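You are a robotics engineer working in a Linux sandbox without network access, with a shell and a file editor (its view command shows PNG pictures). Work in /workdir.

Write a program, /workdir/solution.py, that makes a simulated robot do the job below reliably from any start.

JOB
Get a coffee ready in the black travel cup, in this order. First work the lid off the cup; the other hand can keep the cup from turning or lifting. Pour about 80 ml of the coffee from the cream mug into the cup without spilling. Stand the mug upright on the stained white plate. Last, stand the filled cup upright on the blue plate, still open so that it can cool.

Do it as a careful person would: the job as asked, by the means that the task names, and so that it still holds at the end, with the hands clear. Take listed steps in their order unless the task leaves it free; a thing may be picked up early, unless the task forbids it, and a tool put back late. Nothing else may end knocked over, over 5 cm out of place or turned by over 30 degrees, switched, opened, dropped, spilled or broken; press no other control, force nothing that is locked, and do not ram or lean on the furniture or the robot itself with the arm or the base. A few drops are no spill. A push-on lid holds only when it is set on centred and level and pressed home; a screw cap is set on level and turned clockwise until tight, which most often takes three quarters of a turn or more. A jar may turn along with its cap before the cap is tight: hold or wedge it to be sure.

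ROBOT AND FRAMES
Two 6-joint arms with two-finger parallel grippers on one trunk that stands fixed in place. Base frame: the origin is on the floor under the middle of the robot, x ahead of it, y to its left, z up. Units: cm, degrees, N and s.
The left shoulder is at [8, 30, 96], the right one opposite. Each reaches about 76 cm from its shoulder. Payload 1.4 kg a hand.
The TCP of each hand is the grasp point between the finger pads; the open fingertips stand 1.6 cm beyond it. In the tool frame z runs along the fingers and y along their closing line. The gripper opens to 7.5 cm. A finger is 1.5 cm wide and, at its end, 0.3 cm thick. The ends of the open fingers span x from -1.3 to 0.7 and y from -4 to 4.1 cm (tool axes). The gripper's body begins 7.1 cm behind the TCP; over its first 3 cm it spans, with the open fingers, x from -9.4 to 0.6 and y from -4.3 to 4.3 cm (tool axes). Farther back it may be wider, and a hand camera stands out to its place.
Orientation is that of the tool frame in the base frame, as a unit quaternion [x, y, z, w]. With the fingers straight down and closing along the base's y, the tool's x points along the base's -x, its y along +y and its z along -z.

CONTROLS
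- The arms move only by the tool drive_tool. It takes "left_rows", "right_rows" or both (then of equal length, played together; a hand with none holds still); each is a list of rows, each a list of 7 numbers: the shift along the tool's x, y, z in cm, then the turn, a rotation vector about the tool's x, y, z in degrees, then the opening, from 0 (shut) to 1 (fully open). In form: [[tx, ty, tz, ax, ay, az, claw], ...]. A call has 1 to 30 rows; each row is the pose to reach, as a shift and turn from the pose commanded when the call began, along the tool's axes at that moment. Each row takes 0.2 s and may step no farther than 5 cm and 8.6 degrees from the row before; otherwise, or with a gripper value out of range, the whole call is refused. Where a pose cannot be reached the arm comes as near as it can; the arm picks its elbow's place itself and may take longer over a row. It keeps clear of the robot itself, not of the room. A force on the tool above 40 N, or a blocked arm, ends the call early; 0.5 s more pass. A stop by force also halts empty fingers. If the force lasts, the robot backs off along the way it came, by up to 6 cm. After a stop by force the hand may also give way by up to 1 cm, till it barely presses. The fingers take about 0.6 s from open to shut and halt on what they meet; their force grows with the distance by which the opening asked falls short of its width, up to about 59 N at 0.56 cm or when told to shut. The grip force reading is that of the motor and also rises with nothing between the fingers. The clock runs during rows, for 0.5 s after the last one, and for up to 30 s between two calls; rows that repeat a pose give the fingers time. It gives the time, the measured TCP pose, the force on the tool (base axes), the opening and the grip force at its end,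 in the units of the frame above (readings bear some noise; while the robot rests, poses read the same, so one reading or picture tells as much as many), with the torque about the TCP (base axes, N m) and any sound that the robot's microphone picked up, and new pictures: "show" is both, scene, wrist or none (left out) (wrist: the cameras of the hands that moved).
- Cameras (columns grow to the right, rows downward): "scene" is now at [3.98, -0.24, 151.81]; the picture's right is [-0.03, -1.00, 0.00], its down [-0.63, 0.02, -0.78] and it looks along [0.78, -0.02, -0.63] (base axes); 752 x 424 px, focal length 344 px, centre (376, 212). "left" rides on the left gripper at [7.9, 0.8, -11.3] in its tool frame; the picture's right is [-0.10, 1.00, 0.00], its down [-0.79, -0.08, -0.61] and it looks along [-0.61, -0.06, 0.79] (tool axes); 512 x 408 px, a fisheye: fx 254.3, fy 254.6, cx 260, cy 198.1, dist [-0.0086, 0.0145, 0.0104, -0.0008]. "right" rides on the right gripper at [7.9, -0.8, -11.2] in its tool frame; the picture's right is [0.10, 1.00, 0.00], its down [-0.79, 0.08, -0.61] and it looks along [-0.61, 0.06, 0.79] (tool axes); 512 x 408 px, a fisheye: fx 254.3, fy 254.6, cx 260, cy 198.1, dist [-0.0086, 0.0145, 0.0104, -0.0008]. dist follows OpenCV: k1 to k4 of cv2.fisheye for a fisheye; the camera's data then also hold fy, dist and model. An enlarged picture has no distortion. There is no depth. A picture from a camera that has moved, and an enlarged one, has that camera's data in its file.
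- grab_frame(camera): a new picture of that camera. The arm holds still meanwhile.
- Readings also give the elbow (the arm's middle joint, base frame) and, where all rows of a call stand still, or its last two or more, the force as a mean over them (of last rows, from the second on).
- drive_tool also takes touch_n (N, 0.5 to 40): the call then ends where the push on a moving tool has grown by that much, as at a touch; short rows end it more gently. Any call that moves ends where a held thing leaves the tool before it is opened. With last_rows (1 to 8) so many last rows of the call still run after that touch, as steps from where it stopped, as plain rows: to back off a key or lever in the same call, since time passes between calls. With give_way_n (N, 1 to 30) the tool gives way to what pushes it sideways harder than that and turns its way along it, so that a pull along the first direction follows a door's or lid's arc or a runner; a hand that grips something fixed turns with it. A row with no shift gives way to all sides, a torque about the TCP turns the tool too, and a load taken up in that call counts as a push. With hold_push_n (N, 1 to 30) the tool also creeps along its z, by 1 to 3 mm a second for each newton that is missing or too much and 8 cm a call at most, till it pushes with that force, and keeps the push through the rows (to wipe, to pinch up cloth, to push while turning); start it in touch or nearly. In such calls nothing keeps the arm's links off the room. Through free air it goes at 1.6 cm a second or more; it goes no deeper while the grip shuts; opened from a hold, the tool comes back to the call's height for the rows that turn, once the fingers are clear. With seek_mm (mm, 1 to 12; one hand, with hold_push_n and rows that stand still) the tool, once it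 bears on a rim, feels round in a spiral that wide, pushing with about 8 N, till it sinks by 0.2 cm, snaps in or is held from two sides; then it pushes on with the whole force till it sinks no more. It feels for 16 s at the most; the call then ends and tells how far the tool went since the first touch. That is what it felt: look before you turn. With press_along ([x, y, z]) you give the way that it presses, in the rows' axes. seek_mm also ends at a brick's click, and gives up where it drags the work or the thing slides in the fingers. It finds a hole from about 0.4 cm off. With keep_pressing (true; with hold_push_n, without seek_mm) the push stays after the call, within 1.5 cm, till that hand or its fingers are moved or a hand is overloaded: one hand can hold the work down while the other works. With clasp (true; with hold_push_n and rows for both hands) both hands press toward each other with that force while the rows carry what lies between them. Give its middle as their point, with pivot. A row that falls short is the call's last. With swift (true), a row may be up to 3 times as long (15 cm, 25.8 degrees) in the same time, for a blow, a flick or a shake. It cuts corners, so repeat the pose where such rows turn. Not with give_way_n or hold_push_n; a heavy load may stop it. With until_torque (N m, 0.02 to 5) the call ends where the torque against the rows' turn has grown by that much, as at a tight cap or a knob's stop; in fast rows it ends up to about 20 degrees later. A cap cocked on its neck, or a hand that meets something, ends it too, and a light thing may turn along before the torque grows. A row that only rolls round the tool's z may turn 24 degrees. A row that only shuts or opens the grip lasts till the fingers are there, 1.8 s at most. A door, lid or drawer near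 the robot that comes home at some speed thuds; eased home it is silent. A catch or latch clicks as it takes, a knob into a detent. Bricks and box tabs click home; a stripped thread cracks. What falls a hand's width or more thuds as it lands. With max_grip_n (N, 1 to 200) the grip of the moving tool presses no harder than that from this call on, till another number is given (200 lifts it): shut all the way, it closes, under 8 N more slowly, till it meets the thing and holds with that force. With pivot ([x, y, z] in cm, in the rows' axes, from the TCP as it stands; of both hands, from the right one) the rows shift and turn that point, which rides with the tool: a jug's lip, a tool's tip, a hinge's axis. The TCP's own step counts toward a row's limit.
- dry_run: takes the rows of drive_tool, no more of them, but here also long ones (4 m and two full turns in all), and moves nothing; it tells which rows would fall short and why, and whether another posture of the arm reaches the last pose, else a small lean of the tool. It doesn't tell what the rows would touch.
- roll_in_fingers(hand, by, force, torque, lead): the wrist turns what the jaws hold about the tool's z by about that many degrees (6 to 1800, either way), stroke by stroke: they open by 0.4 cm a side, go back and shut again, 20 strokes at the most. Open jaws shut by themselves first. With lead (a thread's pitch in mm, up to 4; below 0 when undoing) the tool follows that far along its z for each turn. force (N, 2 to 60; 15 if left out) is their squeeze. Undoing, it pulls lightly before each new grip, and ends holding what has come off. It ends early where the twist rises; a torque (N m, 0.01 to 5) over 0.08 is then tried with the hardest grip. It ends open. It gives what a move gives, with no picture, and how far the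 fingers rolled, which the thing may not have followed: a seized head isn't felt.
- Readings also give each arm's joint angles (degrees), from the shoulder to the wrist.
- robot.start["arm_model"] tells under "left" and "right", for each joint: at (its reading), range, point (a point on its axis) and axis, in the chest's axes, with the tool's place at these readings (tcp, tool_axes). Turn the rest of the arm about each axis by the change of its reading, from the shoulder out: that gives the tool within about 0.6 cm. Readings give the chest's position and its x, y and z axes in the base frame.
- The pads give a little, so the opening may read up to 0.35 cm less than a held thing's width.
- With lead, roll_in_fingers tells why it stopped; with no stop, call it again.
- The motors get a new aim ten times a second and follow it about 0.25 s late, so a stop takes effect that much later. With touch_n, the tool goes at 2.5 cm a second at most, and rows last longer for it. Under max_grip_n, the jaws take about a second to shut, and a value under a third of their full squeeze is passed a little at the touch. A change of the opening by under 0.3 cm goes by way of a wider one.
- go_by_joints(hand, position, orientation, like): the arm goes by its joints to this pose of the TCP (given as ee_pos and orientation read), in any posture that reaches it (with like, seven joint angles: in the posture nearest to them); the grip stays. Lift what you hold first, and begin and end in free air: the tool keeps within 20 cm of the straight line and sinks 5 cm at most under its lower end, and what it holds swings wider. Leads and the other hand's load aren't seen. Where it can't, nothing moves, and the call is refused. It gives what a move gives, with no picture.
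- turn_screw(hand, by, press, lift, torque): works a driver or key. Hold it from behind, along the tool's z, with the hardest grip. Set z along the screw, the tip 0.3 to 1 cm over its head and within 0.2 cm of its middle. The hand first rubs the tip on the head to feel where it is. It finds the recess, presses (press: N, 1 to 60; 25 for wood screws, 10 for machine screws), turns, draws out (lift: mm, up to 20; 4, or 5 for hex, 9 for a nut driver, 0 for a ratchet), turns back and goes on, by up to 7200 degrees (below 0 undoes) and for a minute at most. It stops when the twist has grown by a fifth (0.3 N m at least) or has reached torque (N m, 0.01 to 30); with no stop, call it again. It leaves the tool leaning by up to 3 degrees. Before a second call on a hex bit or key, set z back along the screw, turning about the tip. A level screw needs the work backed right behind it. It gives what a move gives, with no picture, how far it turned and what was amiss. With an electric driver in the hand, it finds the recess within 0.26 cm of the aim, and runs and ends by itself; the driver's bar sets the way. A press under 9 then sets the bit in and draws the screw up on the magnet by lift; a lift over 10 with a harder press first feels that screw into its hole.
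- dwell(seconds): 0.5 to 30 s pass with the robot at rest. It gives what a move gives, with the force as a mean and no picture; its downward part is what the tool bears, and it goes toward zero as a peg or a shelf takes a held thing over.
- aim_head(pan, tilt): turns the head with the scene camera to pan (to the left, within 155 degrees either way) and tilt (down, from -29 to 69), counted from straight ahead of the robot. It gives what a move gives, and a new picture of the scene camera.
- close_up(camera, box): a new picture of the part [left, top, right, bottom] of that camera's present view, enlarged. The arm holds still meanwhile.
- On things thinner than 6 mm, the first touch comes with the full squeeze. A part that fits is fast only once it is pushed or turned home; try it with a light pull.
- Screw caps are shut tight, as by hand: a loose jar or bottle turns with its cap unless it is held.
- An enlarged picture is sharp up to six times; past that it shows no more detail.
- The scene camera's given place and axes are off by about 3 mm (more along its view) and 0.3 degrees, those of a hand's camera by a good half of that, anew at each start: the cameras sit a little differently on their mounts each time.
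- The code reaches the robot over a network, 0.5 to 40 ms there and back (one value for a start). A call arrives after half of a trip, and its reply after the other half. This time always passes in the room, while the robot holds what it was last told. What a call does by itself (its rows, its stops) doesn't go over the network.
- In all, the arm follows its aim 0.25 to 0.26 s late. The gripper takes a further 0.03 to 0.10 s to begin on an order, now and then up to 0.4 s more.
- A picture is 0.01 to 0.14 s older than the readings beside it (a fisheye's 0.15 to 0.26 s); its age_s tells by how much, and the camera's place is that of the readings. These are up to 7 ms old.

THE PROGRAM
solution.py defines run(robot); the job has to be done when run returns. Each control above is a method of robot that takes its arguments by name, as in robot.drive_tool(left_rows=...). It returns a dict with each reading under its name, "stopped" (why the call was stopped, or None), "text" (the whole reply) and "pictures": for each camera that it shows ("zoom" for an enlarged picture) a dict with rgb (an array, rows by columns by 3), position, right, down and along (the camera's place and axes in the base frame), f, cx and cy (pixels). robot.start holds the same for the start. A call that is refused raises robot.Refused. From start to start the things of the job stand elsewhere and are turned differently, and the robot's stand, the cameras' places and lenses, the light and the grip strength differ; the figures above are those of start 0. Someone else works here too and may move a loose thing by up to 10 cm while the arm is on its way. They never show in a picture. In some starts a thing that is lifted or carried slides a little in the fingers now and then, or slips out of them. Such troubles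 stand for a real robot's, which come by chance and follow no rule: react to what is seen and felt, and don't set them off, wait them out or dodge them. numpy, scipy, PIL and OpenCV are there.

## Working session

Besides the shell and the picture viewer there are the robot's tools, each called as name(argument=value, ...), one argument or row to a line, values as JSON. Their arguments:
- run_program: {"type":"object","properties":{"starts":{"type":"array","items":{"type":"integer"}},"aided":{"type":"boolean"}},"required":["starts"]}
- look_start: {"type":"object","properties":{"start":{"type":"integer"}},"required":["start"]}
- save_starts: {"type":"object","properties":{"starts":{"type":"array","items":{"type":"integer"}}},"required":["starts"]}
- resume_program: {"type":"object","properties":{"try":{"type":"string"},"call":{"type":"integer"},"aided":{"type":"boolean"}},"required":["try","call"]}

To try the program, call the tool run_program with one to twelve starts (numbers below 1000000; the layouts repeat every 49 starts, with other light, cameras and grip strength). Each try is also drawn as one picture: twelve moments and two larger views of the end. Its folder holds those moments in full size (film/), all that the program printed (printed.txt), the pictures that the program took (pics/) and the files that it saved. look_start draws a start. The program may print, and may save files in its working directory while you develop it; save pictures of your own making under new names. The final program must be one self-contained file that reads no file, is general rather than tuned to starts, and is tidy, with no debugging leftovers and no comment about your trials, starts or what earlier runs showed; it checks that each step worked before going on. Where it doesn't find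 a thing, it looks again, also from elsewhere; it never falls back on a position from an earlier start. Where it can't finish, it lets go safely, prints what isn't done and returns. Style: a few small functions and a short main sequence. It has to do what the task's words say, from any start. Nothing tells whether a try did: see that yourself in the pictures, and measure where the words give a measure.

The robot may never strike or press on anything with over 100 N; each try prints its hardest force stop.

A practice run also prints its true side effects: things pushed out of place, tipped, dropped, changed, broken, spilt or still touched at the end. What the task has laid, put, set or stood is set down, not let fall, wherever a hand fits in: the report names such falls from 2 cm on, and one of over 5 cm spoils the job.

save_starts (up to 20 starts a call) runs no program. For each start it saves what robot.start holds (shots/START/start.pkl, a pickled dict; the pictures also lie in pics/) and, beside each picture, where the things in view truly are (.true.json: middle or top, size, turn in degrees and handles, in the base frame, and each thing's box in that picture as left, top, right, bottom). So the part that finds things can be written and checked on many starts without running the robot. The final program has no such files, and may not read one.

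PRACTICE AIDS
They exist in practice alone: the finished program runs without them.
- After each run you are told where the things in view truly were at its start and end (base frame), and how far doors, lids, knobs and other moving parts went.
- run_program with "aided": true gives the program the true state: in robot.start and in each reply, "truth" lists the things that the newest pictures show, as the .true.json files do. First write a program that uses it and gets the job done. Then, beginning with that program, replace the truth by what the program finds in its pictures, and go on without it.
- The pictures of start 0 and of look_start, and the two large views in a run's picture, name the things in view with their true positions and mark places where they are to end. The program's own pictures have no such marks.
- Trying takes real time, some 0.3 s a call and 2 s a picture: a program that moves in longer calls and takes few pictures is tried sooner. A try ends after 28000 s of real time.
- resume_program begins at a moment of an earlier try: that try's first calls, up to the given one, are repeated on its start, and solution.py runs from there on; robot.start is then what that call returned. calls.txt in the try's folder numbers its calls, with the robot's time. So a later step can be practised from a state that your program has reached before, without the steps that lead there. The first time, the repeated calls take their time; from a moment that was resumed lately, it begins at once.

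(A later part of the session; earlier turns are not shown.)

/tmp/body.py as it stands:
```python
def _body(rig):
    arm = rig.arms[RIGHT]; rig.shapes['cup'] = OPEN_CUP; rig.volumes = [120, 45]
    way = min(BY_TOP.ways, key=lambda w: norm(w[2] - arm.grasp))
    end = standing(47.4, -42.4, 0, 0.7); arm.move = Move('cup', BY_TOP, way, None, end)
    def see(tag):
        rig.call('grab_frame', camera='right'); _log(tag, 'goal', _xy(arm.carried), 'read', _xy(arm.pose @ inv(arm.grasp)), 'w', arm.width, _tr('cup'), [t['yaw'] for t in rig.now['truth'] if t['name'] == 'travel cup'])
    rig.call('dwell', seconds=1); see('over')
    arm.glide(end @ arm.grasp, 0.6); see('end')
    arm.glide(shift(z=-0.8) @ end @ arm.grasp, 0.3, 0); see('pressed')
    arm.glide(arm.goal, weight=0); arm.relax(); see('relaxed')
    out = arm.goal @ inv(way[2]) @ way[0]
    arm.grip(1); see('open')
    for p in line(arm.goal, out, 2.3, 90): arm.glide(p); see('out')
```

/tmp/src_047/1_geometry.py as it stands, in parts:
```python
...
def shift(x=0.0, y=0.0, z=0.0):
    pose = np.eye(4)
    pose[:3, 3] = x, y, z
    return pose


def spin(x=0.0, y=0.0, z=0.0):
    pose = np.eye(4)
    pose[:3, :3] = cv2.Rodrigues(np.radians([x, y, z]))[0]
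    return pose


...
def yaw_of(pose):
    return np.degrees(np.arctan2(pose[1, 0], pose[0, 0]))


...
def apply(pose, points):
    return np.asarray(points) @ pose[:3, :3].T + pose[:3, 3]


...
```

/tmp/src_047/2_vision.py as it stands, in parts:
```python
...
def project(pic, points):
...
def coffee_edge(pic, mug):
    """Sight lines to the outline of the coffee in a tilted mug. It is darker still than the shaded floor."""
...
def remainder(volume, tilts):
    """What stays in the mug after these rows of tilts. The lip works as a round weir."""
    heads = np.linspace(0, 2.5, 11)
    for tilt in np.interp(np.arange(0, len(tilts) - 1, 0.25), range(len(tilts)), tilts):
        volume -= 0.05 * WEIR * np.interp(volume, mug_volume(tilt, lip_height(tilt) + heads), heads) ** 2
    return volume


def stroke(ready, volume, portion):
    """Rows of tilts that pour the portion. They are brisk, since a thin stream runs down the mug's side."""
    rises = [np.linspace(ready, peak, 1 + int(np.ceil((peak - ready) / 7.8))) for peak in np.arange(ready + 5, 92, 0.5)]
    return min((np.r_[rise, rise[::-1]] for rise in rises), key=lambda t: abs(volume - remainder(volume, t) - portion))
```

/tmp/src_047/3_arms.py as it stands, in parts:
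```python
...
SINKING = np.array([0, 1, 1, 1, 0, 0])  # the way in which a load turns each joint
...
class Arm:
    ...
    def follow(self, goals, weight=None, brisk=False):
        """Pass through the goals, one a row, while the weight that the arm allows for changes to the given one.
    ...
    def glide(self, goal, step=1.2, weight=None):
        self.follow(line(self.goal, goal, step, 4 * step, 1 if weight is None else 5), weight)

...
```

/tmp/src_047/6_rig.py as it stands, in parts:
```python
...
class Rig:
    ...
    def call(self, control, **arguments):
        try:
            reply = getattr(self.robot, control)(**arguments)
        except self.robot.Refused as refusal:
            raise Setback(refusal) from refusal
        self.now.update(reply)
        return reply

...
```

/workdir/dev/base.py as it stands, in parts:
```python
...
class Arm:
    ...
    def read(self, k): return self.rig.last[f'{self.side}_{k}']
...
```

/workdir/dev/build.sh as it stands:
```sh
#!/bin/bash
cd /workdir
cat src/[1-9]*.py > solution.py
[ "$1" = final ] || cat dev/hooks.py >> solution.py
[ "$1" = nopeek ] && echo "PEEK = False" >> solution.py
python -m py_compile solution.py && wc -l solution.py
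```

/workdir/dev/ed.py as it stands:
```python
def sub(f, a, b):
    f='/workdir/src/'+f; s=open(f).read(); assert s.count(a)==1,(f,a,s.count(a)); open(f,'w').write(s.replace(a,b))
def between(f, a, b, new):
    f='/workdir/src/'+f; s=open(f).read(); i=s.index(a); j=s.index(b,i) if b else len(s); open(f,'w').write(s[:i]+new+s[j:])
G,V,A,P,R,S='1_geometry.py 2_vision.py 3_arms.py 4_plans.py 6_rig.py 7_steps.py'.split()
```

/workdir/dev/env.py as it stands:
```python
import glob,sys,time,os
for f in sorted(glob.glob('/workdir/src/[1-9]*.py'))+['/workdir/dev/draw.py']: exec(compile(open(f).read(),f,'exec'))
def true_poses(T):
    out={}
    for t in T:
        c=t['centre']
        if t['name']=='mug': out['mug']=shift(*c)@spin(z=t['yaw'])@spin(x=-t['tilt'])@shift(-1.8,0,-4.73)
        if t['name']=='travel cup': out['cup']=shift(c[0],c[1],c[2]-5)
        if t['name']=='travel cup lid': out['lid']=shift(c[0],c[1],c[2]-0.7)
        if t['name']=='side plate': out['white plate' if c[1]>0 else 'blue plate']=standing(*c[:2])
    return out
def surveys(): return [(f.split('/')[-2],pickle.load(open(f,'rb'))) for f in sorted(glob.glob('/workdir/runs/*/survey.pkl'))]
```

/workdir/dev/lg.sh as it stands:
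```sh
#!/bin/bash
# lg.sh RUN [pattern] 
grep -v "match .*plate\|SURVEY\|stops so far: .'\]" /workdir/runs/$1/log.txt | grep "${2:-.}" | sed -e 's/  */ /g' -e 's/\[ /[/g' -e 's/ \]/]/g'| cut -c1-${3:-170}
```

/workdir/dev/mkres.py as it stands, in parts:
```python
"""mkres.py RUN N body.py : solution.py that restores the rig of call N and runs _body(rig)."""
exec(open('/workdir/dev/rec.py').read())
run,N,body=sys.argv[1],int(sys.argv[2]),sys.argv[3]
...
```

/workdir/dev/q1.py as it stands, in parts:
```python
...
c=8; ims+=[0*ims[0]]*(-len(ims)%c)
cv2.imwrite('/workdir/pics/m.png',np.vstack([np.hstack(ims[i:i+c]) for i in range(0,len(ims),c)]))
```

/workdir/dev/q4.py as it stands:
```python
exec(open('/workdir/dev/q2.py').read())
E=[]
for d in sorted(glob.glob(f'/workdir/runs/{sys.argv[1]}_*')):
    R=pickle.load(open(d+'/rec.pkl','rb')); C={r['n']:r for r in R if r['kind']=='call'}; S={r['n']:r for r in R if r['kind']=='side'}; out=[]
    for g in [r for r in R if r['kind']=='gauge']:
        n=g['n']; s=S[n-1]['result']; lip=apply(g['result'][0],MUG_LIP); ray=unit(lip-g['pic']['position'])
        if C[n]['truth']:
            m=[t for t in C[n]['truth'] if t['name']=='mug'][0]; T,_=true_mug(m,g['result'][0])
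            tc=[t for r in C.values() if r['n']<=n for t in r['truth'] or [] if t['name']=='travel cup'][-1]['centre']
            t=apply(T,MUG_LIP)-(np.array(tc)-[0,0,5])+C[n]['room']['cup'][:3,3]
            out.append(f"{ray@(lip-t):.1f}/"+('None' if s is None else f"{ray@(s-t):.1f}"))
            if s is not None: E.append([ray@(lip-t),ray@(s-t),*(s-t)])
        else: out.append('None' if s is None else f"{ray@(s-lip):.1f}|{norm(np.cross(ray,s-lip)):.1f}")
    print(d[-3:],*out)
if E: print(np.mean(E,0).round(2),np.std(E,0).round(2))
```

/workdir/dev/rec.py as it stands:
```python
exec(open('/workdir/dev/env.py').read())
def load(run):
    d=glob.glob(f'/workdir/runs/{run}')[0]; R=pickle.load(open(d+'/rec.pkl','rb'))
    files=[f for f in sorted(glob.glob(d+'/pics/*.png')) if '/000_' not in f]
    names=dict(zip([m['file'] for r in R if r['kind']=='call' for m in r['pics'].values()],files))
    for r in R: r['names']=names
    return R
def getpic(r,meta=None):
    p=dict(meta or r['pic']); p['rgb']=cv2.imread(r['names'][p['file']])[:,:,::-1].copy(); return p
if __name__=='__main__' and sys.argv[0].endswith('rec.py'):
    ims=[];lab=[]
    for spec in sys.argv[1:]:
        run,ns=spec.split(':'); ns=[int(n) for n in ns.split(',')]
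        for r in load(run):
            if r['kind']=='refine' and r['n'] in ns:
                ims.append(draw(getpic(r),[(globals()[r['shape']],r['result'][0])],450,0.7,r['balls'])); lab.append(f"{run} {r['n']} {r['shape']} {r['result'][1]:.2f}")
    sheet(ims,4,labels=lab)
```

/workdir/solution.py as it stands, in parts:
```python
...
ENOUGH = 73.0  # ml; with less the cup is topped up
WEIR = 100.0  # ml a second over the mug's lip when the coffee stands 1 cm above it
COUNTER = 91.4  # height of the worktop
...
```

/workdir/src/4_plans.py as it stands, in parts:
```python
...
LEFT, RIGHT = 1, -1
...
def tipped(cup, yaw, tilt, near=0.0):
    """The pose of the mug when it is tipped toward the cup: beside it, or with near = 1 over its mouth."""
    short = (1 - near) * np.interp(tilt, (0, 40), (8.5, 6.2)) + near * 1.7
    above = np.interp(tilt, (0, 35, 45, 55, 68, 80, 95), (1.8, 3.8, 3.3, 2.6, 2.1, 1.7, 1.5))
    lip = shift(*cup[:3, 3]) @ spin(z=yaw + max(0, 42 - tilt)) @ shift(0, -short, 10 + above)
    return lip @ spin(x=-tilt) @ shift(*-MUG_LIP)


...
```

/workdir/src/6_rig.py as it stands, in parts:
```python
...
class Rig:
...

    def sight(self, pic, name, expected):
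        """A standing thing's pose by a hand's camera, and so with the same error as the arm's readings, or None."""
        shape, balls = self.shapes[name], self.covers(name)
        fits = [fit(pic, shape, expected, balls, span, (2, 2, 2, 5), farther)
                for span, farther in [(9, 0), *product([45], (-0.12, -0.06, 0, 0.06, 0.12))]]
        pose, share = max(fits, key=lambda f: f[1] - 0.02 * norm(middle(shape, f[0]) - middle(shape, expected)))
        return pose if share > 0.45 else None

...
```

run_program(
  starts=[118,119,120,121,122,123,124,125,126,127,128,129],
  aided=false,
)

```text
start 118: the program ran to its end; ended at 402 s after 243 calls; force stops 0; side effects: none; picture: runs/047_start118/film.png
truly, at the start (base frame, cm): travel cup middle [51.7, -10.2, 96.4], turned -178.0 degrees; mug middle [42.0, 4.7, 96.1], turned -77.0 degrees; side plate middle [47.7, 29.0, 92.4], turned -99.0 degrees; side plate middle [52.0, -30.7, 92.4], turned -93.0 degrees; travel cup lid middle [51.7, -10.2, 101.0], turned -178.0 degrees; coffee drawer middle [57.6, -43.5, 75.9], slid to 0.0 (shut 0.0, open 38.0); pod jar lid middle [69.0, 49.0, 102.8], turned -28.0 degrees; pod jar middle [69.0, 49.0, 97.5], turned -28.0 degrees
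truly, at the end (base frame, cm): travel cup middle [53.0, -30.3, 97.0], turned -175.0 degrees; mug middle [46.3, 27.6, 96.8], turned -173.0 degrees; side plate middle [47.7, 29.0, 92.4], turned -99.0 degrees; side plate middle [52.0, -30.7, 92.4], turned -93.0 degrees; travel cup lid middle [55.5, 43.4, 92.1], turned -132.0 degrees; pod jar lid middle [69.0, 49.0, 102.8], turned -28.0 degrees
truly, parts that move: coffee drawer slides from 0 (shut) to 380 (open) mm: 0 at the start, 0 to 0 on the way, 0 at the end; utensil drawer slides from 0 (shut) to 380 (open) mm: 0 at the start, 0 to 0 on the way, 0 at the end
About 85 ml poured.

start 119: the program ran to its end; ended at 408 s after 250 calls; force stops 0; side effects: none; picture: runs/047_start119/film.png
truly, at the start (base frame, cm): travel cup middle [49.7, -18.8, 96.4], turned 146.0 degrees; mug middle [52.1, -4.2, 96.1], turned -34.0 degrees; side plate middle [51.6, 16.0, 92.4], turned -84.0 degrees; side plate middle [50.6, -39.7, 92.4], turned -25.0 degrees; travel cup lid middle [49.7, -18.8, 101.0], turned 146.0 degrees; utensil drawer middle [57.6, 16.5, 75.9], slid to 0.0 (shut 0.0, open 38.0); coffee drawer middle [57.6, -48.5, 75.9], slid to 0.0 (shut 0.0, open 38.0); coffee pod middle [66.5, 25.5, 93.6], turned -90.0 degrees; pod jar middle [69.0, 44.0, 97.5], turned -28.0 degrees; food can middle [73.0, 34.0, 96.8], turned -90.0 degrees; pod jar lid middle [69.0, 44.0, 102.8], turned -28.0 degrees; coffee pod middle [74.0, 25.5, 93.6], turned -50.0 degrees; can lid middle [73.0, 34.0, 102.4], turned -90.0 degrees
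truly, at the end (base frame, cm): travel cup middle [51.6, -39.7, 97.0], turned 147.0 degrees; mug middle [50.4, 17.4, 96.8], turned 129.0 degrees; side plate middle [51.6, 16.0, 92.4], turned -84.0 degrees; side plate middle [50.6, -39.7, 92.4], turned -25.0 degrees
truly, parts that move: utensil drawer slides from 0 (shut) to 380 (open) mm: 0 at the start, 0 to 0 on the way, 0 at the end; coffee drawer slides from 0 (shut) to 380 (open) mm: 0 at the start, 0 to 0 on the way, 0 at the end
About 76 ml poured.

start 120: the program ran to its end; ended at 404 s after 250 calls; force stops 0; side effects: none; picture: runs/047_start120/film.png
truly, at the start (base frame, cm): travel cup middle [57.3, -16.2, 96.4], turned -174.0 degrees; mug middle [60.1, 14.3, 96.1], turned 28.0 degrees; side plate middle [55.1, 33.8, 92.4], turned 1.0 degrees; side plate middle [55.3, -32.2, 92.4], turned -90.0 degrees; travel cup lid middle [57.3, -16.2, 101.0], turned -174.0 degrees; utensil drawer middle [67.6, 21.5, 75.9], slid to 0.0 (shut 0.0, open 38.0); coffee drawer middle [67.6, -43.5, 75.9], slid to 0.0 (shut 0.0, open 38.0)
truly, at the end (base frame, cm): travel cup middle [55.4, -31.2, 97.0], turned -168.0 degrees; mug middle [54.3, 34.9, 96.8], turned 136.0 degrees; side plate middle [55.1, 33.8, 92.4], turned 1.0 degrees; side plate middle [55.3, -32.2, 92.4], turned -90.0 degrees; travel cup lid middle [53.1, 50.6, 92.1], turned -134.0 degrees
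truly, parts that move: utensil drawer slides from 0 (shut) to 380 (open) mm: 0 at the start, 0 to 0 on the way, 0 at the end; coffee drawer slides from 0 (shut) to 380 (open) mm: 0 at the start, 0 to 0 on the way, 0 at the end
About 77 ml poured.

start 121: the program ran to its end; ended at 408 s after 255 calls; force stops 0; side effects: none; picture: runs/047_start121/film.png
truly, at the start (base frame, cm): travel cup middle [63.3, -18.1, 96.4], turned 143.0 degrees; mug middle [61.2, 1.5, 96.1], turned -174.0 degrees; side plate middle [52.1, 19.7, 92.4], turned -177.0 degrees; side plate middle [61.9, -38.9, 92.4], turned -15.0 degrees; utensil drawer middle [57.6, 16.5, 75.9], slid to 0.0 (shut 0.0, open 38.0); coffee drawer middle [57.6, -48.5, 75.9], slid to 0.0 (shut 0.0, open 38.0); coffee pod middle [66.5, 25.5, 93.6], turned -90.0 degrees; travel cup lid middle [63.3, -18.1, 101.0], turned 143.0 degrees; pod jar middle [69.0, 44.0, 97.5], turned -28.0 degrees; food can middle [73.0, 34.0, 96.8], turned -90.0 degrees; pod jar lid middle [69.0, 44.0, 102.8], turned -28.0 degrees; coffee pod middle [74.0, 25.5, 93.6], turned -50.0 degrees; can lid middle [73.0, 34.0, 102.4], turned -90.0 degrees
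truly, at the end (base frame, cm): travel cup middle [62.8, -38.7, 97.0], turned 144.0 degrees; mug middle [50.2, 19.0, 96.8], turned -158.0 degrees; side plate middle [52.1, 19.7, 92.4], turned -177.0 degrees; side plate middle [61.9, -38.9, 92.4], turned -15.0 degrees; pod jar lid middle [69.0, 44.0, 102.8], turned -28.0 degrees
truly, parts that move: utensil drawer slides from 0 (shut) to 380 (open) mm: 0 at the start, 0 to 0 on the way, 0 at the end; coffee drawer slides from 0 (shut) to 380 (open) mm: 0 at the start, 0 to 0 on the way, 0 at the end
About 79 ml poured.

start 122: the program ran to its end; ended at 337 s after 220 calls; force stops 0; side effects: none; picture: runs/047_start122/film.png
truly, at the start (base frame, cm): travel cup middle [64.5, -3.8, 96.4], turned -18.0 degrees; mug middle [46.1, 3.6, 96.1], turned 131.0 degrees; side plate middle [49.7, 31.0, 92.4], turned 77.0 degrees; side plate middle [63.2, -27.0, 92.4], turned 165.0 degrees; utensil drawer middle [57.6, 26.5, 75.9], slid to 0.0 (shut 0.0, open 38.0); coffee drawer middle [57.6, -38.5, 75.9], slid to 0.0 (shut 0.0, open 38.0); coffee pod middle [66.5, 35.5, 93.6], turned -90.0 degrees; coffee pod middle [74.0, 35.5, 93.6], turned -50.0 degrees; travel cup lid middle [64.5, -3.8, 101.0], turned -18.0 degrees
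truly, at the end (base frame, cm): travel cup middle [63.9, -27.3, 97.0], turned -31.0 degrees; mug middle [48.7, 31.6, 96.8], turned 131.0 degrees; side plate middle [49.7, 31.0, 92.4], turned 77.0 degrees; side plate middle [63.2, -27.0, 92.4], turned 165.0 degrees; travel cup lid middle [42.9, 14.3, 92.1], turned -21.0 degrees
truly, parts that move: utensil drawer slides from 0 (shut) to 380 (open) mm: 0 at the start, 0 to 0 on the way, 0 at the end; coffee drawer slides from 0 (shut) to 380 (open) mm: 0 at the start, 0 to 0 on the way, 0 at the end
About 79 ml poured.

start 123: the program ran to its end; ended at 393 s after 247 calls; force stops 0; side effects: none; picture: runs/047_start123/film.png
truly, at the start (base frame, cm): travel cup middle [50.5, -15.0, 96.4], turned -117.0 degrees; mug middle [46.7, -1.9, 96.1], turned -136.0 degrees; side plate middle [46.0, 22.0, 92.4], turned 83.0 degrees; side plate middle [49.2, -36.9, 92.4], turned 90.0 degrees; travel cup lid middle [50.5, -15.0, 101.0], turned -117.0 degrees; utensil drawer middle [57.6, 21.5, 75.9], slid to 0.0 (shut 0.0, open 38.0); coffee drawer middle [57.6, -43.5, 75.9], slid to 0.0 (shut 0.0, open 38.0); coffee pod middle [66.5, 30.5, 93.6], turned -90.0 degrees; pod jar middle [69.0, 49.0, 97.5], turned -28.0 degrees; pod jar lid middle [69.0, 49.0, 102.8], turned -28.0 degrees; food can middle [73.0, 39.0, 96.8], turned -90.0 degrees
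truly, at the end (base frame, cm): travel cup middle [49.9, -36.7, 97.0], turned -116.0 degrees; mug middle [44.8, 21.6, 96.8], turned 171.0 degrees; side plate middle [46.0, 22.0, 92.4], turned 83.0 degrees; side plate middle [49.2, -36.9, 92.4], turned 90.0 degrees; travel cup lid middle [57.9, 37.0, 92.1], turned -78.0 degrees; pod jar lid middle [69.0, 49.0, 102.8], turned -28.0 degrees
truly, parts that move: utensil drawer slides from 0 (shut) to 380 (open) mm: 0 at the start, 0 to 0 on the way, 0 at the end; coffee drawer slides from 0 (shut) to 380 (open) mm: 0 at the start, 0 to 0 on the way, 0 at the end
About 78 ml poured.

start 124: the program ran to its end; ended at 400 s after 254 calls; force stops 0; side effects: none; picture: runs/047_start124/film.png
truly, at the start (base frame, cm): travel cup middle [63.4, -12.6, 96.4], turned -79.0 degrees; mug middle [43.9, 2.9, 96.1], turned -124.0 degrees; side plate middle [45.5, 27.0, 92.4], turned -89.0 degrees; side plate middle [49.3, -33.7, 92.4], turned -177.0 degrees; coffee drawer middle [57.6, -43.5, 75.9], slid to 0.0 (shut 0.0, open 38.0); travel cup lid middle [63.4, -12.6, 101.0], turned -79.0 degrees
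truly, at the end (base frame, cm): travel cup middle [50.2, -35.3, 97.0], turned -78.0 degrees; mug middle [44.4, 27.1, 96.8], turned -170.0 degrees; side plate middle [45.5, 27.0, 92.4], turned -89.0 degrees; side plate middle [49.3, -33.7, 92.4], turned -177.0 degrees
truly, parts that move: coffee drawer slides from 0 (shut) to 380 (open) mm: 0 at the start, 0 to 0 on the way, 0 at the end; utensil drawer slides from 0 (shut) to 380 (open) mm: 0 at the start, 0 to 0 on the way, 0 at the end
About 74 ml poured.

start 125: the program ran to its end; ended at 416 s after 262 calls; force stops 0; side effects: none; picture: runs/047_start125/film.png
truly, at the start (base frame, cm): travel cup middle [62.2, 1.4, 96.4], turned 93.0 degrees; mug middle [58.4, 14.7, 96.1], turned -1.0 degrees; side plate middle [48.3, 36.2, 92.4], turned 147.0 degrees; side plate middle [56.3, -21.4, 92.4], turned -145.0 degrees; coffee drawer middle [57.6, -33.5, 75.9], slid to 0.0 (shut 0.0, open 38.0); utensil drawer middle [57.6, 31.5, 75.9], slid to 0.0 (shut 0.0, open 38.0); coffee pod middle [66.5, 40.5, 93.6], turned -90.0 degrees; travel cup lid middle [62.2, 1.4, 101.0], turned 93.0 degrees
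truly, at the end (base frame, cm): travel cup middle [56.8, -21.6, 97.0], turned 80.0 degrees; mug middle [46.9, 38.1, 96.8], turned 132.0 degrees; side plate middle [48.3, 36.2, 92.4], turned 147.0 degrees; side plate middle [56.3, -21.4, 92.4], turned -145.0 degrees; travel cup lid middle [42.4, -12.3, 92.1], turned 98.0 degrees
truly, parts that move: coffee drawer slides from 0 (shut) to 380 (open) mm: 0 at the start, 0 to 0 on the way, 0 at the end; utensil drawer slides from 0 (shut) to 380 (open) mm: 0 at the start, 0 to 0 on the way, 0 at the end
About 81 ml poured.

start 126: the program ran to its end; ended at 342 s after 210 calls; force stops 0; side effects: none; picture: runs/047_start126/film.png
truly, at the start (base frame, cm): travel cup middle [50.2, -2.5, 96.4], turned -141.0 degrees; mug middle [53.2, 11.0, 96.1], turned -4.0 degrees; side plate middle [57.1, 39.0, 92.4], turned -101.0 degrees; side plate middle [57.6, -27.7, 92.4], turned -30.0 degrees; travel cup lid middle [50.2, -2.5, 101.0], turned -141.0 degrees; utensil drawer middle [67.6, 31.5, 75.9], slid to 0.0 (shut 0.0, open 38.0); coffee drawer middle [67.6, -33.5, 75.9], slid to 0.0 (shut 0.0, open 38.0)
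truly, at the end (base frame, cm): travel cup middle [58.6, -28.2, 97.0], turned -139.0 degrees; mug middle [56.0, 40.0, 96.8], turned 142.0 degrees; side plate middle [57.1, 39.0, 92.4], turned -101.0 degrees; side plate middle [57.6, -27.7, 92.4], turned -30.0 degrees; travel cup lid middle [53.0, 55.3, 92.1], turned -80.0 degrees
truly, parts that move: utensil drawer slides from 0 (shut) to 380 (open) mm: 0 at the start, 0 to 0 on the way, 0 at the end; coffee drawer slides from 0 (shut) to 380 (open) mm: 0 at the start, 0 to 0 on the way, 0 at the end
About 82 ml poured.

start 127: the program ran to its end; ended at 494 s after 283 calls; force stops 0; side effects: none; picture: runs/047_start127/film.png
truly, at the start (base frame, cm): travel cup middle [50.6, -12.9, 96.4], turned -61.0 degrees; mug middle [54.1, 1.8, 96.1], turned -63.0 degrees; side plate middle [46.4, 35.6, 92.4], turned 9.0 degrees; side plate middle [56.2, -32.3, 92.4], turned 122.0 degrees; travel cup lid middle [50.6, -12.9, 101.0], turned -61.0 degrees; coffee drawer middle [57.6, -43.5, 75.9], slid to 0.0 (shut 0.0, open 38.0)
truly, at the end (base frame, cm): travel cup middle [57.6, -31.9, 97.0], turned -60.0 degrees; mug middle [44.2, 33.8, 96.8], turned -169.0 degrees; side plate middle [46.4, 35.6, 92.4], turned 9.0 degrees; side plate middle [56.2, -32.3, 92.4], turned 122.0 degrees; travel cup lid middle [45.9, -16.6, 92.1], turned 17.0 degrees; pod jar lid middle [69.0, 49.0, 102.8], turned -28.0 degrees
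truly, parts that move: coffee drawer slides from 0 (shut) to 380 (open) mm: 0 at the start, 0 to 0 on the way, 0 at the end; utensil drawer slides from 0 (shut) to 380 (open) mm: 0 at the start, 0 to 0 on the way, 0 at the end
Setback: stopped in row 8 (left hand): the held thing left the tool; the commanded pose is now the measured one.
About 80 ml poured.

start 128: the program ran to its end; ended at 405 s after 249 calls; force stops 0; side effects: none; picture: runs/047_start128/film.png
truly, at the start (base frame, cm): travel cup middle [44.1, -0.3, 96.4], turned 88.0 degrees; mug middle [59.0, 2.4, 96.1], turned -35.0 degrees; side plate middle [48.4, 38.0, 92.4], turned 164.0 degrees; side plate middle [47.1, -24.4, 92.4], turned 94.0 degrees; coffee drawer middle [57.6, -33.5, 75.9], slid to 0.0 (shut 0.0, open 38.0); utensil drawer middle [57.6, 31.5, 75.9], slid to 0.0 (shut 0.0, open 38.0); travel cup lid middle [44.1, -0.3, 101.0], turned 88.0 degrees; coffee pod middle [66.5, 40.5, 93.6], turned -90.0 degrees; dish brush middle [68.5, -53.5, 93.4], turned -90.0 degrees
truly, at the end (base frame, cm): travel cup middle [47.6, -24.1, 97.0], turned 87.0 degrees; mug middle [46.7, 39.0, 96.8], turned 151.0 degrees; side plate middle [48.4, 38.0, 92.4], turned 164.0 degrees; side plate middle [47.1, -24.4, 92.4], turned 94.0 degrees; travel cup lid middle [42.6, 23.2, 92.1], turned 171.0 degrees
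truly, parts that move: coffee drawer slides from 0 (shut) to 380 (open) mm: 0 at the start, 0 to 0 on the way, 0 at the end; utensil drawer slides from 0 (shut) to 380 (open) mm: 0 at the start, 0 to 0 on the way, 0 at the end
About 79 ml poured.

start 129: the program ran to its end; ended at 415 s after 261 calls; force stops 0; side effects: none; picture: runs/047_start129/film.png
truly, at the start (base frame, cm): travel cup middle [49.5, -10.6, 96.4], turned 175.0 degrees; mug middle [61.6, -11.0, 96.1], turned 156.0 degrees; side plate middle [48.4, 11.4, 92.4], turned -59.0 degrees; side plate middle [51.6, -38.3, 92.4], turned -5.0 degrees; travel cup lid middle [49.5, -10.6, 101.0], turned 175.0 degrees; utensil drawer middle [57.6, 11.5, 75.9], slid to 0.0 (shut 0.0, open 38.0); coffee pod middle [66.5, 20.5, 93.6], turned -90.0 degrees; coffee drawer middle [57.6, -53.5, 75.9], slid to 0.0 (shut 0.0, open 38.0); pod jar middle [69.0, 39.0, 97.5], turned -28.0 degrees; pod jar lid middle [69.0, 39.0, 102.8], turned -28.0 degrees; food can middle [73.0, 29.0, 96.8], turned -90.0 degrees; can lid middle [73.0, 29.0, 102.4], turned -90.0 degrees; coffee pod middle [74.0, 20.5, 93.6], turned -50.0 degrees
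truly, at the end (base frame, cm): travel cup middle [51.8, -36.4, 97.0], turned -176.0 degrees; mug middle [46.9, 12.2, 96.8], turned 139.0 degrees; side plate middle [48.4, 11.4, 92.4], turned -59.0 degrees; side plate middle [51.6, -38.3, 92.4], turned -5.0 degrees; travel cup lid middle [42.7, -21.2, 92.1], turned -130.0 degrees
truly, parts that move: utensil drawer slides from 0 (shut) to 380 (open) mm: 0 at the start, 0 to 0 on the way, 0 at the end; coffee drawer slides from 0 (shut) to 380 (open) mm: 0 at the start, 0 to 0 on the way, 0 at the end
About 78 ml poured.
```

```bash
cd /workdir && python dev/q4.py 047
```

```text
118 0.4|0.7 -0.2|1.0 0.3|1.1 -0.3|1.0 0.5|1.6 0.7|1.6
119 0.2|0.5 0.4|0.4 0.4|1.0 0.5|0.9 1.0|0.3 1.1|0.9
120 0.5|2.0 1.0|2.0 1.2|1.7 0.5|1.1 0.3|1.7 -0.3|1.7
121 -0.8|0.7 -0.1|0.9 0.7|0.2 0.4|0.3 0.9|0.1 1.0|0.5
122 0.2|0.6 0.8|0.9 -0.2|0.5 0.1|0.4 0.1|0.4 -0.8|0.5
123 0.3|0.6 -0.1|0.7 -0.1|0.1 0.0|0.7 0.6|0.4 0.4|0.3
124 0.4|0.6 0.7|0.4 0.5|0.5 0.6|0.5 1.0|0.6 -0.5|0.5 0.6|0.5 0.1|0.5
125 -0.7|0.9 -0.1|1.0 0.0|1.0 -0.0|0.9 -0.4|0.7 -0.7|0.9 0.1|0.8
126 0.6|0.7 0.4|1.0 -0.1|0.6 0.4|0.6 0.2|0.6 0.1|0.7
127 -0.3|0.5 0.4|0.5 0.5|0.3 -0.5|0.1 0.9|0.2 0.3|0.4
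128 -0.2|0.6 0.4|0.6 0.2|0.6 0.3|0.2 -0.0|0.2 -0.2|0.4
129 0.6|0.6 0.7|0.5 0.5|0.1 0.7|0.3 0.6|0.2 0.6|0.1
```

```bash
cd /workdir; dev/lg.sh 047_start124 'gauge\|stroke' 60;  dev/lg.sh 047_start118 'gauge\|stroke\|note' 60; cat > dev/b22.py <<'EOF'
def _body(rig):
    arm = rig.arms[LEFT]; arm.push = SINKING
    yaw = yaw_of(arm.carried); cup = rig.room.poses['cup'] @ spin(z=yaw) @ shift(0, -5, 0)
    arm.glide(tipped(cup, yaw, 59) @ arm.grasp)
    arm.follow([tipped(cup, yaw, t) @ arm.grasp for t in range(62, 112, 4)])
    rig.call('dwell', seconds=3)
EOF
```

```text
[153] gauge ml 104.9 tilt 38 38.2 lip d [0.13 -0.88 -0.49] t
[158] gauge ml 119.0 tilt 48 47.5 lip d [-0.46 0.2 0.1] turn
[163] gauge ml 120.9 tilt 52 51.5 lip d [-0.38 0.23 -0.23] t
[168] gauge ml 123.3 tilt 52 51.7 lip d [-0.53 0.21 -0.22] t
[173] gauge ml 119.0 tilt 52 52.1 lip d [-1. 0.18 0.03] turn
[178] gauge ml 143.9 tilt 52 52.5 lip d [0.41 0.34 -0.54] tu
[179] stroke [52. 120.9 80.] peak 82.0
[185] gauge ml 49.9 tilt 59 58.4 lip d [-0.67 0.11 -0.27] tu
[190] gauge ml 46.9 tilt 59 58.4 lip d [-0.15 0.28 -0.29] tu
[97] note ['heard: pop']
[150] gauge ml 88.3 tilt 38 30.5 lip d [-1.28 0.5 -0.39] tur
[151] note ['stopped in row 11 (left hand): the arm was bloc
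[156] gauge ml 116.6 tilt 43 41.2 lip d [-0.46 -0.18 -0.55] 
[161] gauge ml 123.6 tilt 52 52.3 lip d [-0.17 0.06 -0.67] t
[162] note ['stopped in row 5 (left hand): the arm was block
[167] gauge ml 124.7 tilt 47 46.3 lip d [0.21 -0.08 0.06] tu
[168] stroke [52. 123.6 80.] peak 81.5
[174] gauge ml 38.2 tilt 59 60.3 lip d [-0.53 0.02 -0.15] tu
[179] gauge ml 38.8 tilt 59 58.8 lip d [-0.38 -0.09 0.43] tu
```

```bash
cd /workdir && cat > dev/q5.py <<'EOF'
exec(open('/workdir/dev/rec.py').read())
ims=[]
for spec in sys.argv[1:]:
    run,ns=spec.split(':'); ns=[int(n) for n in ns.split(',')]
    for r in load(run):
        if r['kind']=='gauge' and r['n'] in ns:
            p=getpic(r); rays=coffee_edge(p,r['expected']); uv=project(p,p['position']+rays*50)
            c=project(p,apply(r['result'][0],[0,0,9.5])).astype(int)
            im=(255*(p['rgb'][:,:,::-1]/255.)**0.5).astype(np.uint8); im=cv2.resize(im,None,fx=2,fy=2)
            for u in uv: cv2.circle(im,tuple((u*2).astype(int)),1,(0,0,255))
            im=cv2.copyMakeBorder(im,200,200,200,200,0)[2*c[1]+200-190:2*c[1]+200+190,2*c[0]+200-185:2*c[0]+200+185].copy()
            cv2.putText(im,f"{run[9:]} {r['n']} {r['result'][1]:.0f}",(3,14),0,0.5,(0,0,255),1); ims.append(im)
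c=min(4,len(ims)); ims+=[0*ims[0]]*(-len(ims)%c)
cv2.imwrite('/workdir/pics/m.png',np.vstack([np.hstack(ims[i:i+c]) for i in range(0,len(ims),c)]))
EOF
python dev/q5.py 047_start124:158,168,173,178,185,190 047_start118:167,179; python dev/mkres.py 047_start124 190 dev/b22.py nopeek
```

```text
1431 solution.py
```

View /workdir/pics/m.png

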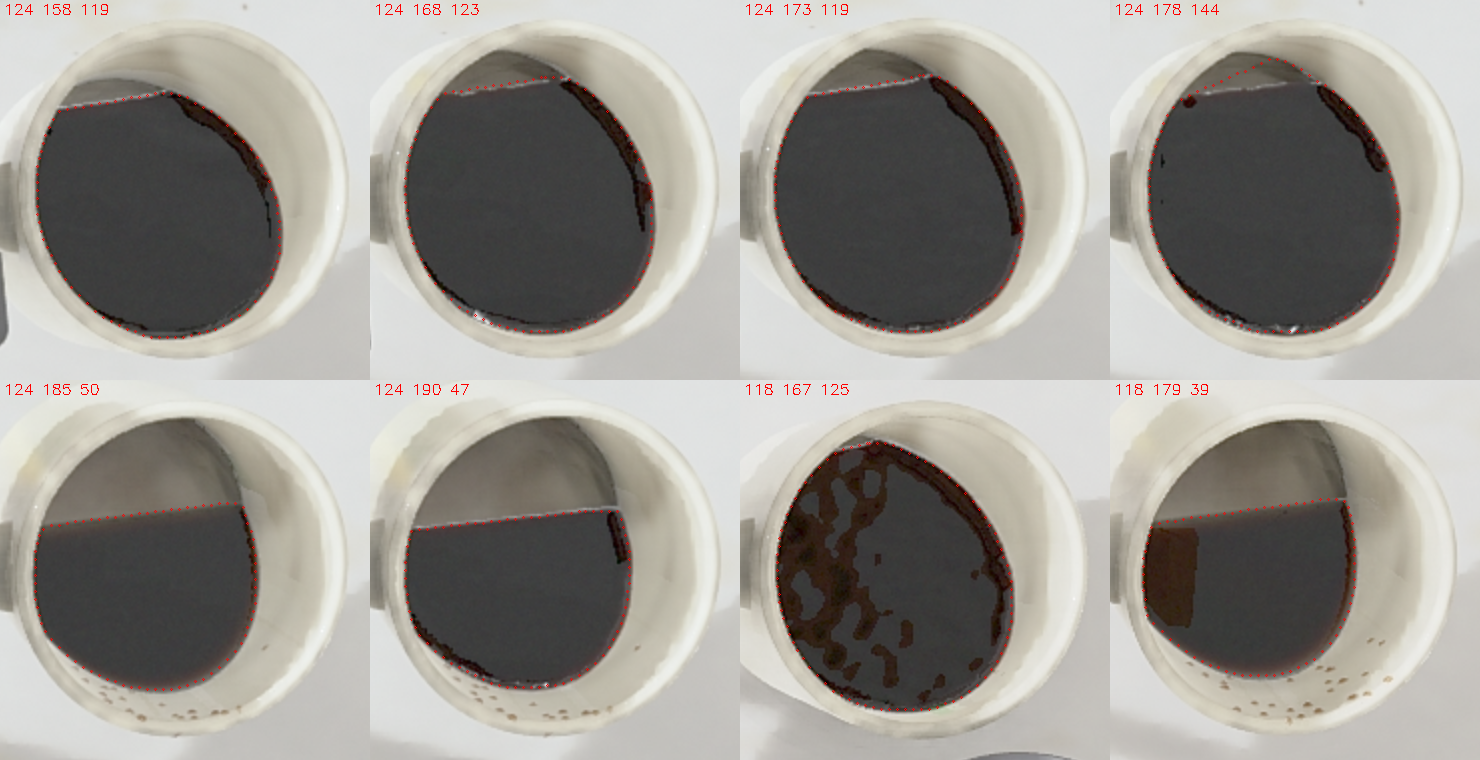

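resume_program(
  try="047_start124",
  call=190,
  aided=true,
)

```text
start 124: the program ran to its end; ended at 312 s after 3 calls; force stops 0; side effects: used mug tipped; spilled 49 ml or g; used mug is still touched; something was spilt; picture: runs/048_start124/film.png
truly, at the start (base frame, cm): travel cup middle [63.4, -12.6, 96.4], turned -79.0 degrees; mug middle [43.9, 2.9, 96.1], turned -124.0 degrees; side plate middle [45.5, 27.0, 92.4], turned -89.0 degrees; side plate middle [49.3, -33.7, 92.4], turned -177.0 degrees; coffee drawer middle [57.6, -43.5, 75.9], slid to 0.0 (shut 0.0, open 38.0); travel cup lid middle [63.4, -12.6, 101.0], turned -79.0 degrees
truly, at the end (base frame, cm): travel cup middle [47.4, -5.2, 96.4], turned -77.0 degrees; mug middle [60.7, -0.4, 108.8], turned 101.0 degrees; side plate middle [45.5, 27.0, 92.4], turned -89.0 degrees; side plate middle [49.3, -33.7, 92.4], turned -177.0 degrees; travel cup lid middle [42.2, 4.7, 92.1], turned -31.0 degrees; cereal bowl middle [79.0, 19.0, 94.8], turned -90.0 degrees; coffee pod middle [66.5, 30.5, 93.6], turned -90.0 degrees; sponge middle [88.0, 6.0, 93.0]; coffee pod middle [74.0, 30.5, 93.6], turned -50.0 degrees; can lid middle [73.0, 39.0, 102.4], turned -90.0 degrees; utensil drawer middle [57.6, 21.5, 75.9], slid to 0.0 (shut 0.0, open 38.0); food can middle [73.0, 39.0, 96.8], turned -90.0 degrees; teaspoon middle [93.0, -5.0, 92.1], turned -20.0 degrees; tumbler middle [100.0, 13.0, 96.0], turned -90.0 degrees
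truly, parts that move: coffee drawer slides from 0 (shut) to 380 (open) mm: 0 at the start, 0 to 0 on the way, 0 at the end; utensil drawer slides from 0 (shut) to 380 (open) mm: 0 at the start, 0 to 0 on the way, 0 at the end
```

```bash
cd /workdir && python dev/mkres.py 047_start118 179 dev/b22.py nopeek; cat > dev/q6.py <<'EOF'
import glob,re,sys,numpy as np
A=[]
for d in sorted(sum([glob.glob(f'/workdir/runs/{k}_*') for k in sys.argv[1:]],[])):
    parts=open(d+'/log.txt').read().split('] stroke')
    g=[[float(x) for x in re.findall(r'gauge ml ([\d.]+)',p)] for p in parts]
    if len(g)<2: continue
    A.append([np.median(g[0][1:]),g[1][0],g[1][1],np.mean(g[1][:2])])
    print(d.split('start')[1]+':',round(A[-1][0]),*[[round(v) for v in x] for x in g[1:]],end='; ')
print('\n',np.mean(A,0).round(1),np.std(A,0).round(1),np.corrcoef(np.array(A).T)[0].round(2))
EOF
python dev/q6.py 037 039 041 042 047
```

```text
1431 solution.py
0: 121 [45, 45]; 1: 119 [45, 46]; 114: 122 [41, 44]; 18: 119 [46, 46]; 20: 122 [36, 35]; 21: 122 [43, 40]; 25: 118 [34, 34]; 3: 119 [41, 43]; 61: 119 [38, 40]; 30: 122 [43, 42]; 31: 120 [43, 39]; 32: 120 [40, 39]; 33: 120 [40, 39]; 34: 120 [42, 41]; 35: 122 [40, 42]; 36: 120 [37, 36]; 37: 123 [44, 45]; 38: 121 [46, 44]; 69: 123 [45, 44]; 70: 119 [44, 42]; 71: 120 [38, 41]; 72: 122 [42, 40]; 73: 120 [42, 41]; 74: 121 [38, 37]; 75: 119 [45, 42]; 76: 121 [42, 43]; 77: 120 [44, 43]; 78: 119 [40, 38]; 80: 119 [38, 38]; 82: 121 [43, 42]; 100: 117 [38, 38]; 101: 122 [42, 43]; 102: 122 [45, 44]; 103: 119 [37, 35]; 104: 121 [40, 39]; 105: 121 [39, 40]; 106: 121 [46, 46]; 107: 120 [41, 40]; 108: 118 [42, 41]; 109: 119 [40, 39]; 98: 120 [42, 43]; 99: 117 [38, 39]; 118: 124 [38, 39]; 119: 120 [45, 44]; 120: 125 [48, 49]; 121: 119 [39, 40]; 122: 123 [44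, 45]; 123: 124 [46, 46]; 124: 121 [50, 47]; 125: 122 [42, 41]; 126: 123 [40, 41]; 127: 119 [38, 39]; 128: 122 [46, 42]; 129: 122 [45, 46]; 
 [120.7  41.7  41.5  41.6] [1.7 3.3 3.2 3.1] [1.   0.43 0.45 0.45]
```

resume_program(
  try="047_start118",
  call=179,
  aided=true,
)

```text
start 118: the program ran to its end; ended at 316 s after 3 calls; force stops 0; side effects: used mug tipped; spilled 38 ml or g; used mug is still touched; something was spilt; picture: runs/049_start118/film.png
truly, at the start (base frame, cm): travel cup middle [51.7, -10.2, 96.4], turned -178.0 degrees; mug middle [42.0, 4.7, 96.1], turned -77.0 degrees; side plate middle [47.7, 29.0, 92.4], turned -99.0 degrees; side plate middle [52.0, -30.7, 92.4], turned -93.0 degrees; travel cup lid middle [51.7, -10.2, 101.0], turned -178.0 degrees; coffee drawer middle [57.6, -43.5, 75.9], slid to 0.0 (shut 0.0, open 38.0); pod jar lid middle [69.0, 49.0, 102.8], turned -28.0 degrees; pod jar middle [69.0, 49.0, 97.5], turned -28.0 degrees
truly, at the end (base frame, cm): travel cup middle [42.1, -6.2, 96.4], turned -179.0 degrees; mug middle [54.9, -2.9, 106.0], turned 98.0 degrees; side plate middle [47.7, 29.0, 92.4], turned -99.0 degrees; side plate middle [52.0, -30.7, 92.4], turned -93.0 degrees; cereal bowl middle [79.0, 19.0, 94.8], turned -90.0 degrees; coffee pod middle [66.5, 30.5, 93.6], turned -90.0 degrees; coffee pod middle [74.0, 30.5, 93.6], turned -50.0 degrees; sponge middle [88.0, 6.0, 93.0]; utensil drawer middle [57.6, 21.5, 75.9], slid to 0.0 (shut 0.0, open 38.0); can lid middle [73.0, 39.0, 102.4], turned -90.0 degrees; food can middle [73.0, 39.0, 96.8], turned -90.0 degrees; travel cup lid middle [55.5, 43.4, 92.1], turned -132.0 degrees; teaspoon middle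 [93.0, -5.0, 92.1], turned -20.0 degrees
truly, parts that move: coffee drawer slides from 0 (shut) to 380 (open) mm: 0 at the start, 0 to 0 on the way, 0 at the end; utensil drawer slides from 0 (shut) to 380 (open) mm: 0 at the start, 0 to 0 on the way, 0 at the end
```

```bash
cd /workdir; python - <<'EOF'
exec(open('/workdir/dev/env.py').read())
for w in (100,90,85,80,75):
    WEIR=w; t=[stroke(52,v,80) for v in (119,120,121,122)]; u=stroke(59,48,8); WEIR=100
    print(w,[x.max() for x in t],[len(x) for x in t],np.mean([120-remainder(120,x) for x in t]).round(1),u.max(),(48-remainder(48,u)).round(1))
EOF
```

```text
100 [np.float64(82.5), np.float64(82.5), np.float64(82.0), np.float64(82.0)] [10, 10, 10, 10] 79.5 79.0 7.6
90 [np.float64(83.0), np.float64(83.0), np.float64(83.0), np.float64(82.5)] [10, 10, 10, 10] 82.0 79.5 8.8
85 [np.float64(83.5), np.float64(83.0), np.float64(83.0), np.float64(83.0)] [12, 10, 10, 10] 83.5 79.5 8.8
80 [np.float64(83.5), np.float64(83.5), np.float64(83.0), np.float64(83.0)] [12, 12, 10, 10] 84.6 80.0 10.0
75 [np.float64(83.5), np.float64(83.5), np.float64(83.5), np.float64(83.5)] [12, 12, 12, 12] 86.7 80.0 10.0
```

```bash
cd /workdir && python - <<'EOF' && dev/build.sh nopeek && rm -rf /tmp/src_050 && cp -r src /tmp/src_050
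exec(open('dev/ed.py').read())
sub(G,"WEIR = 100.0","WEIR = 90.0")
EOF
grep -n "^WEIR" solution.py; awk 'length>120' src/*.py
```

```text
1431 solution.py
18:WEIR = 90.0  # ml a second over the mug's lip when the coffee stands 1 cm above it
```

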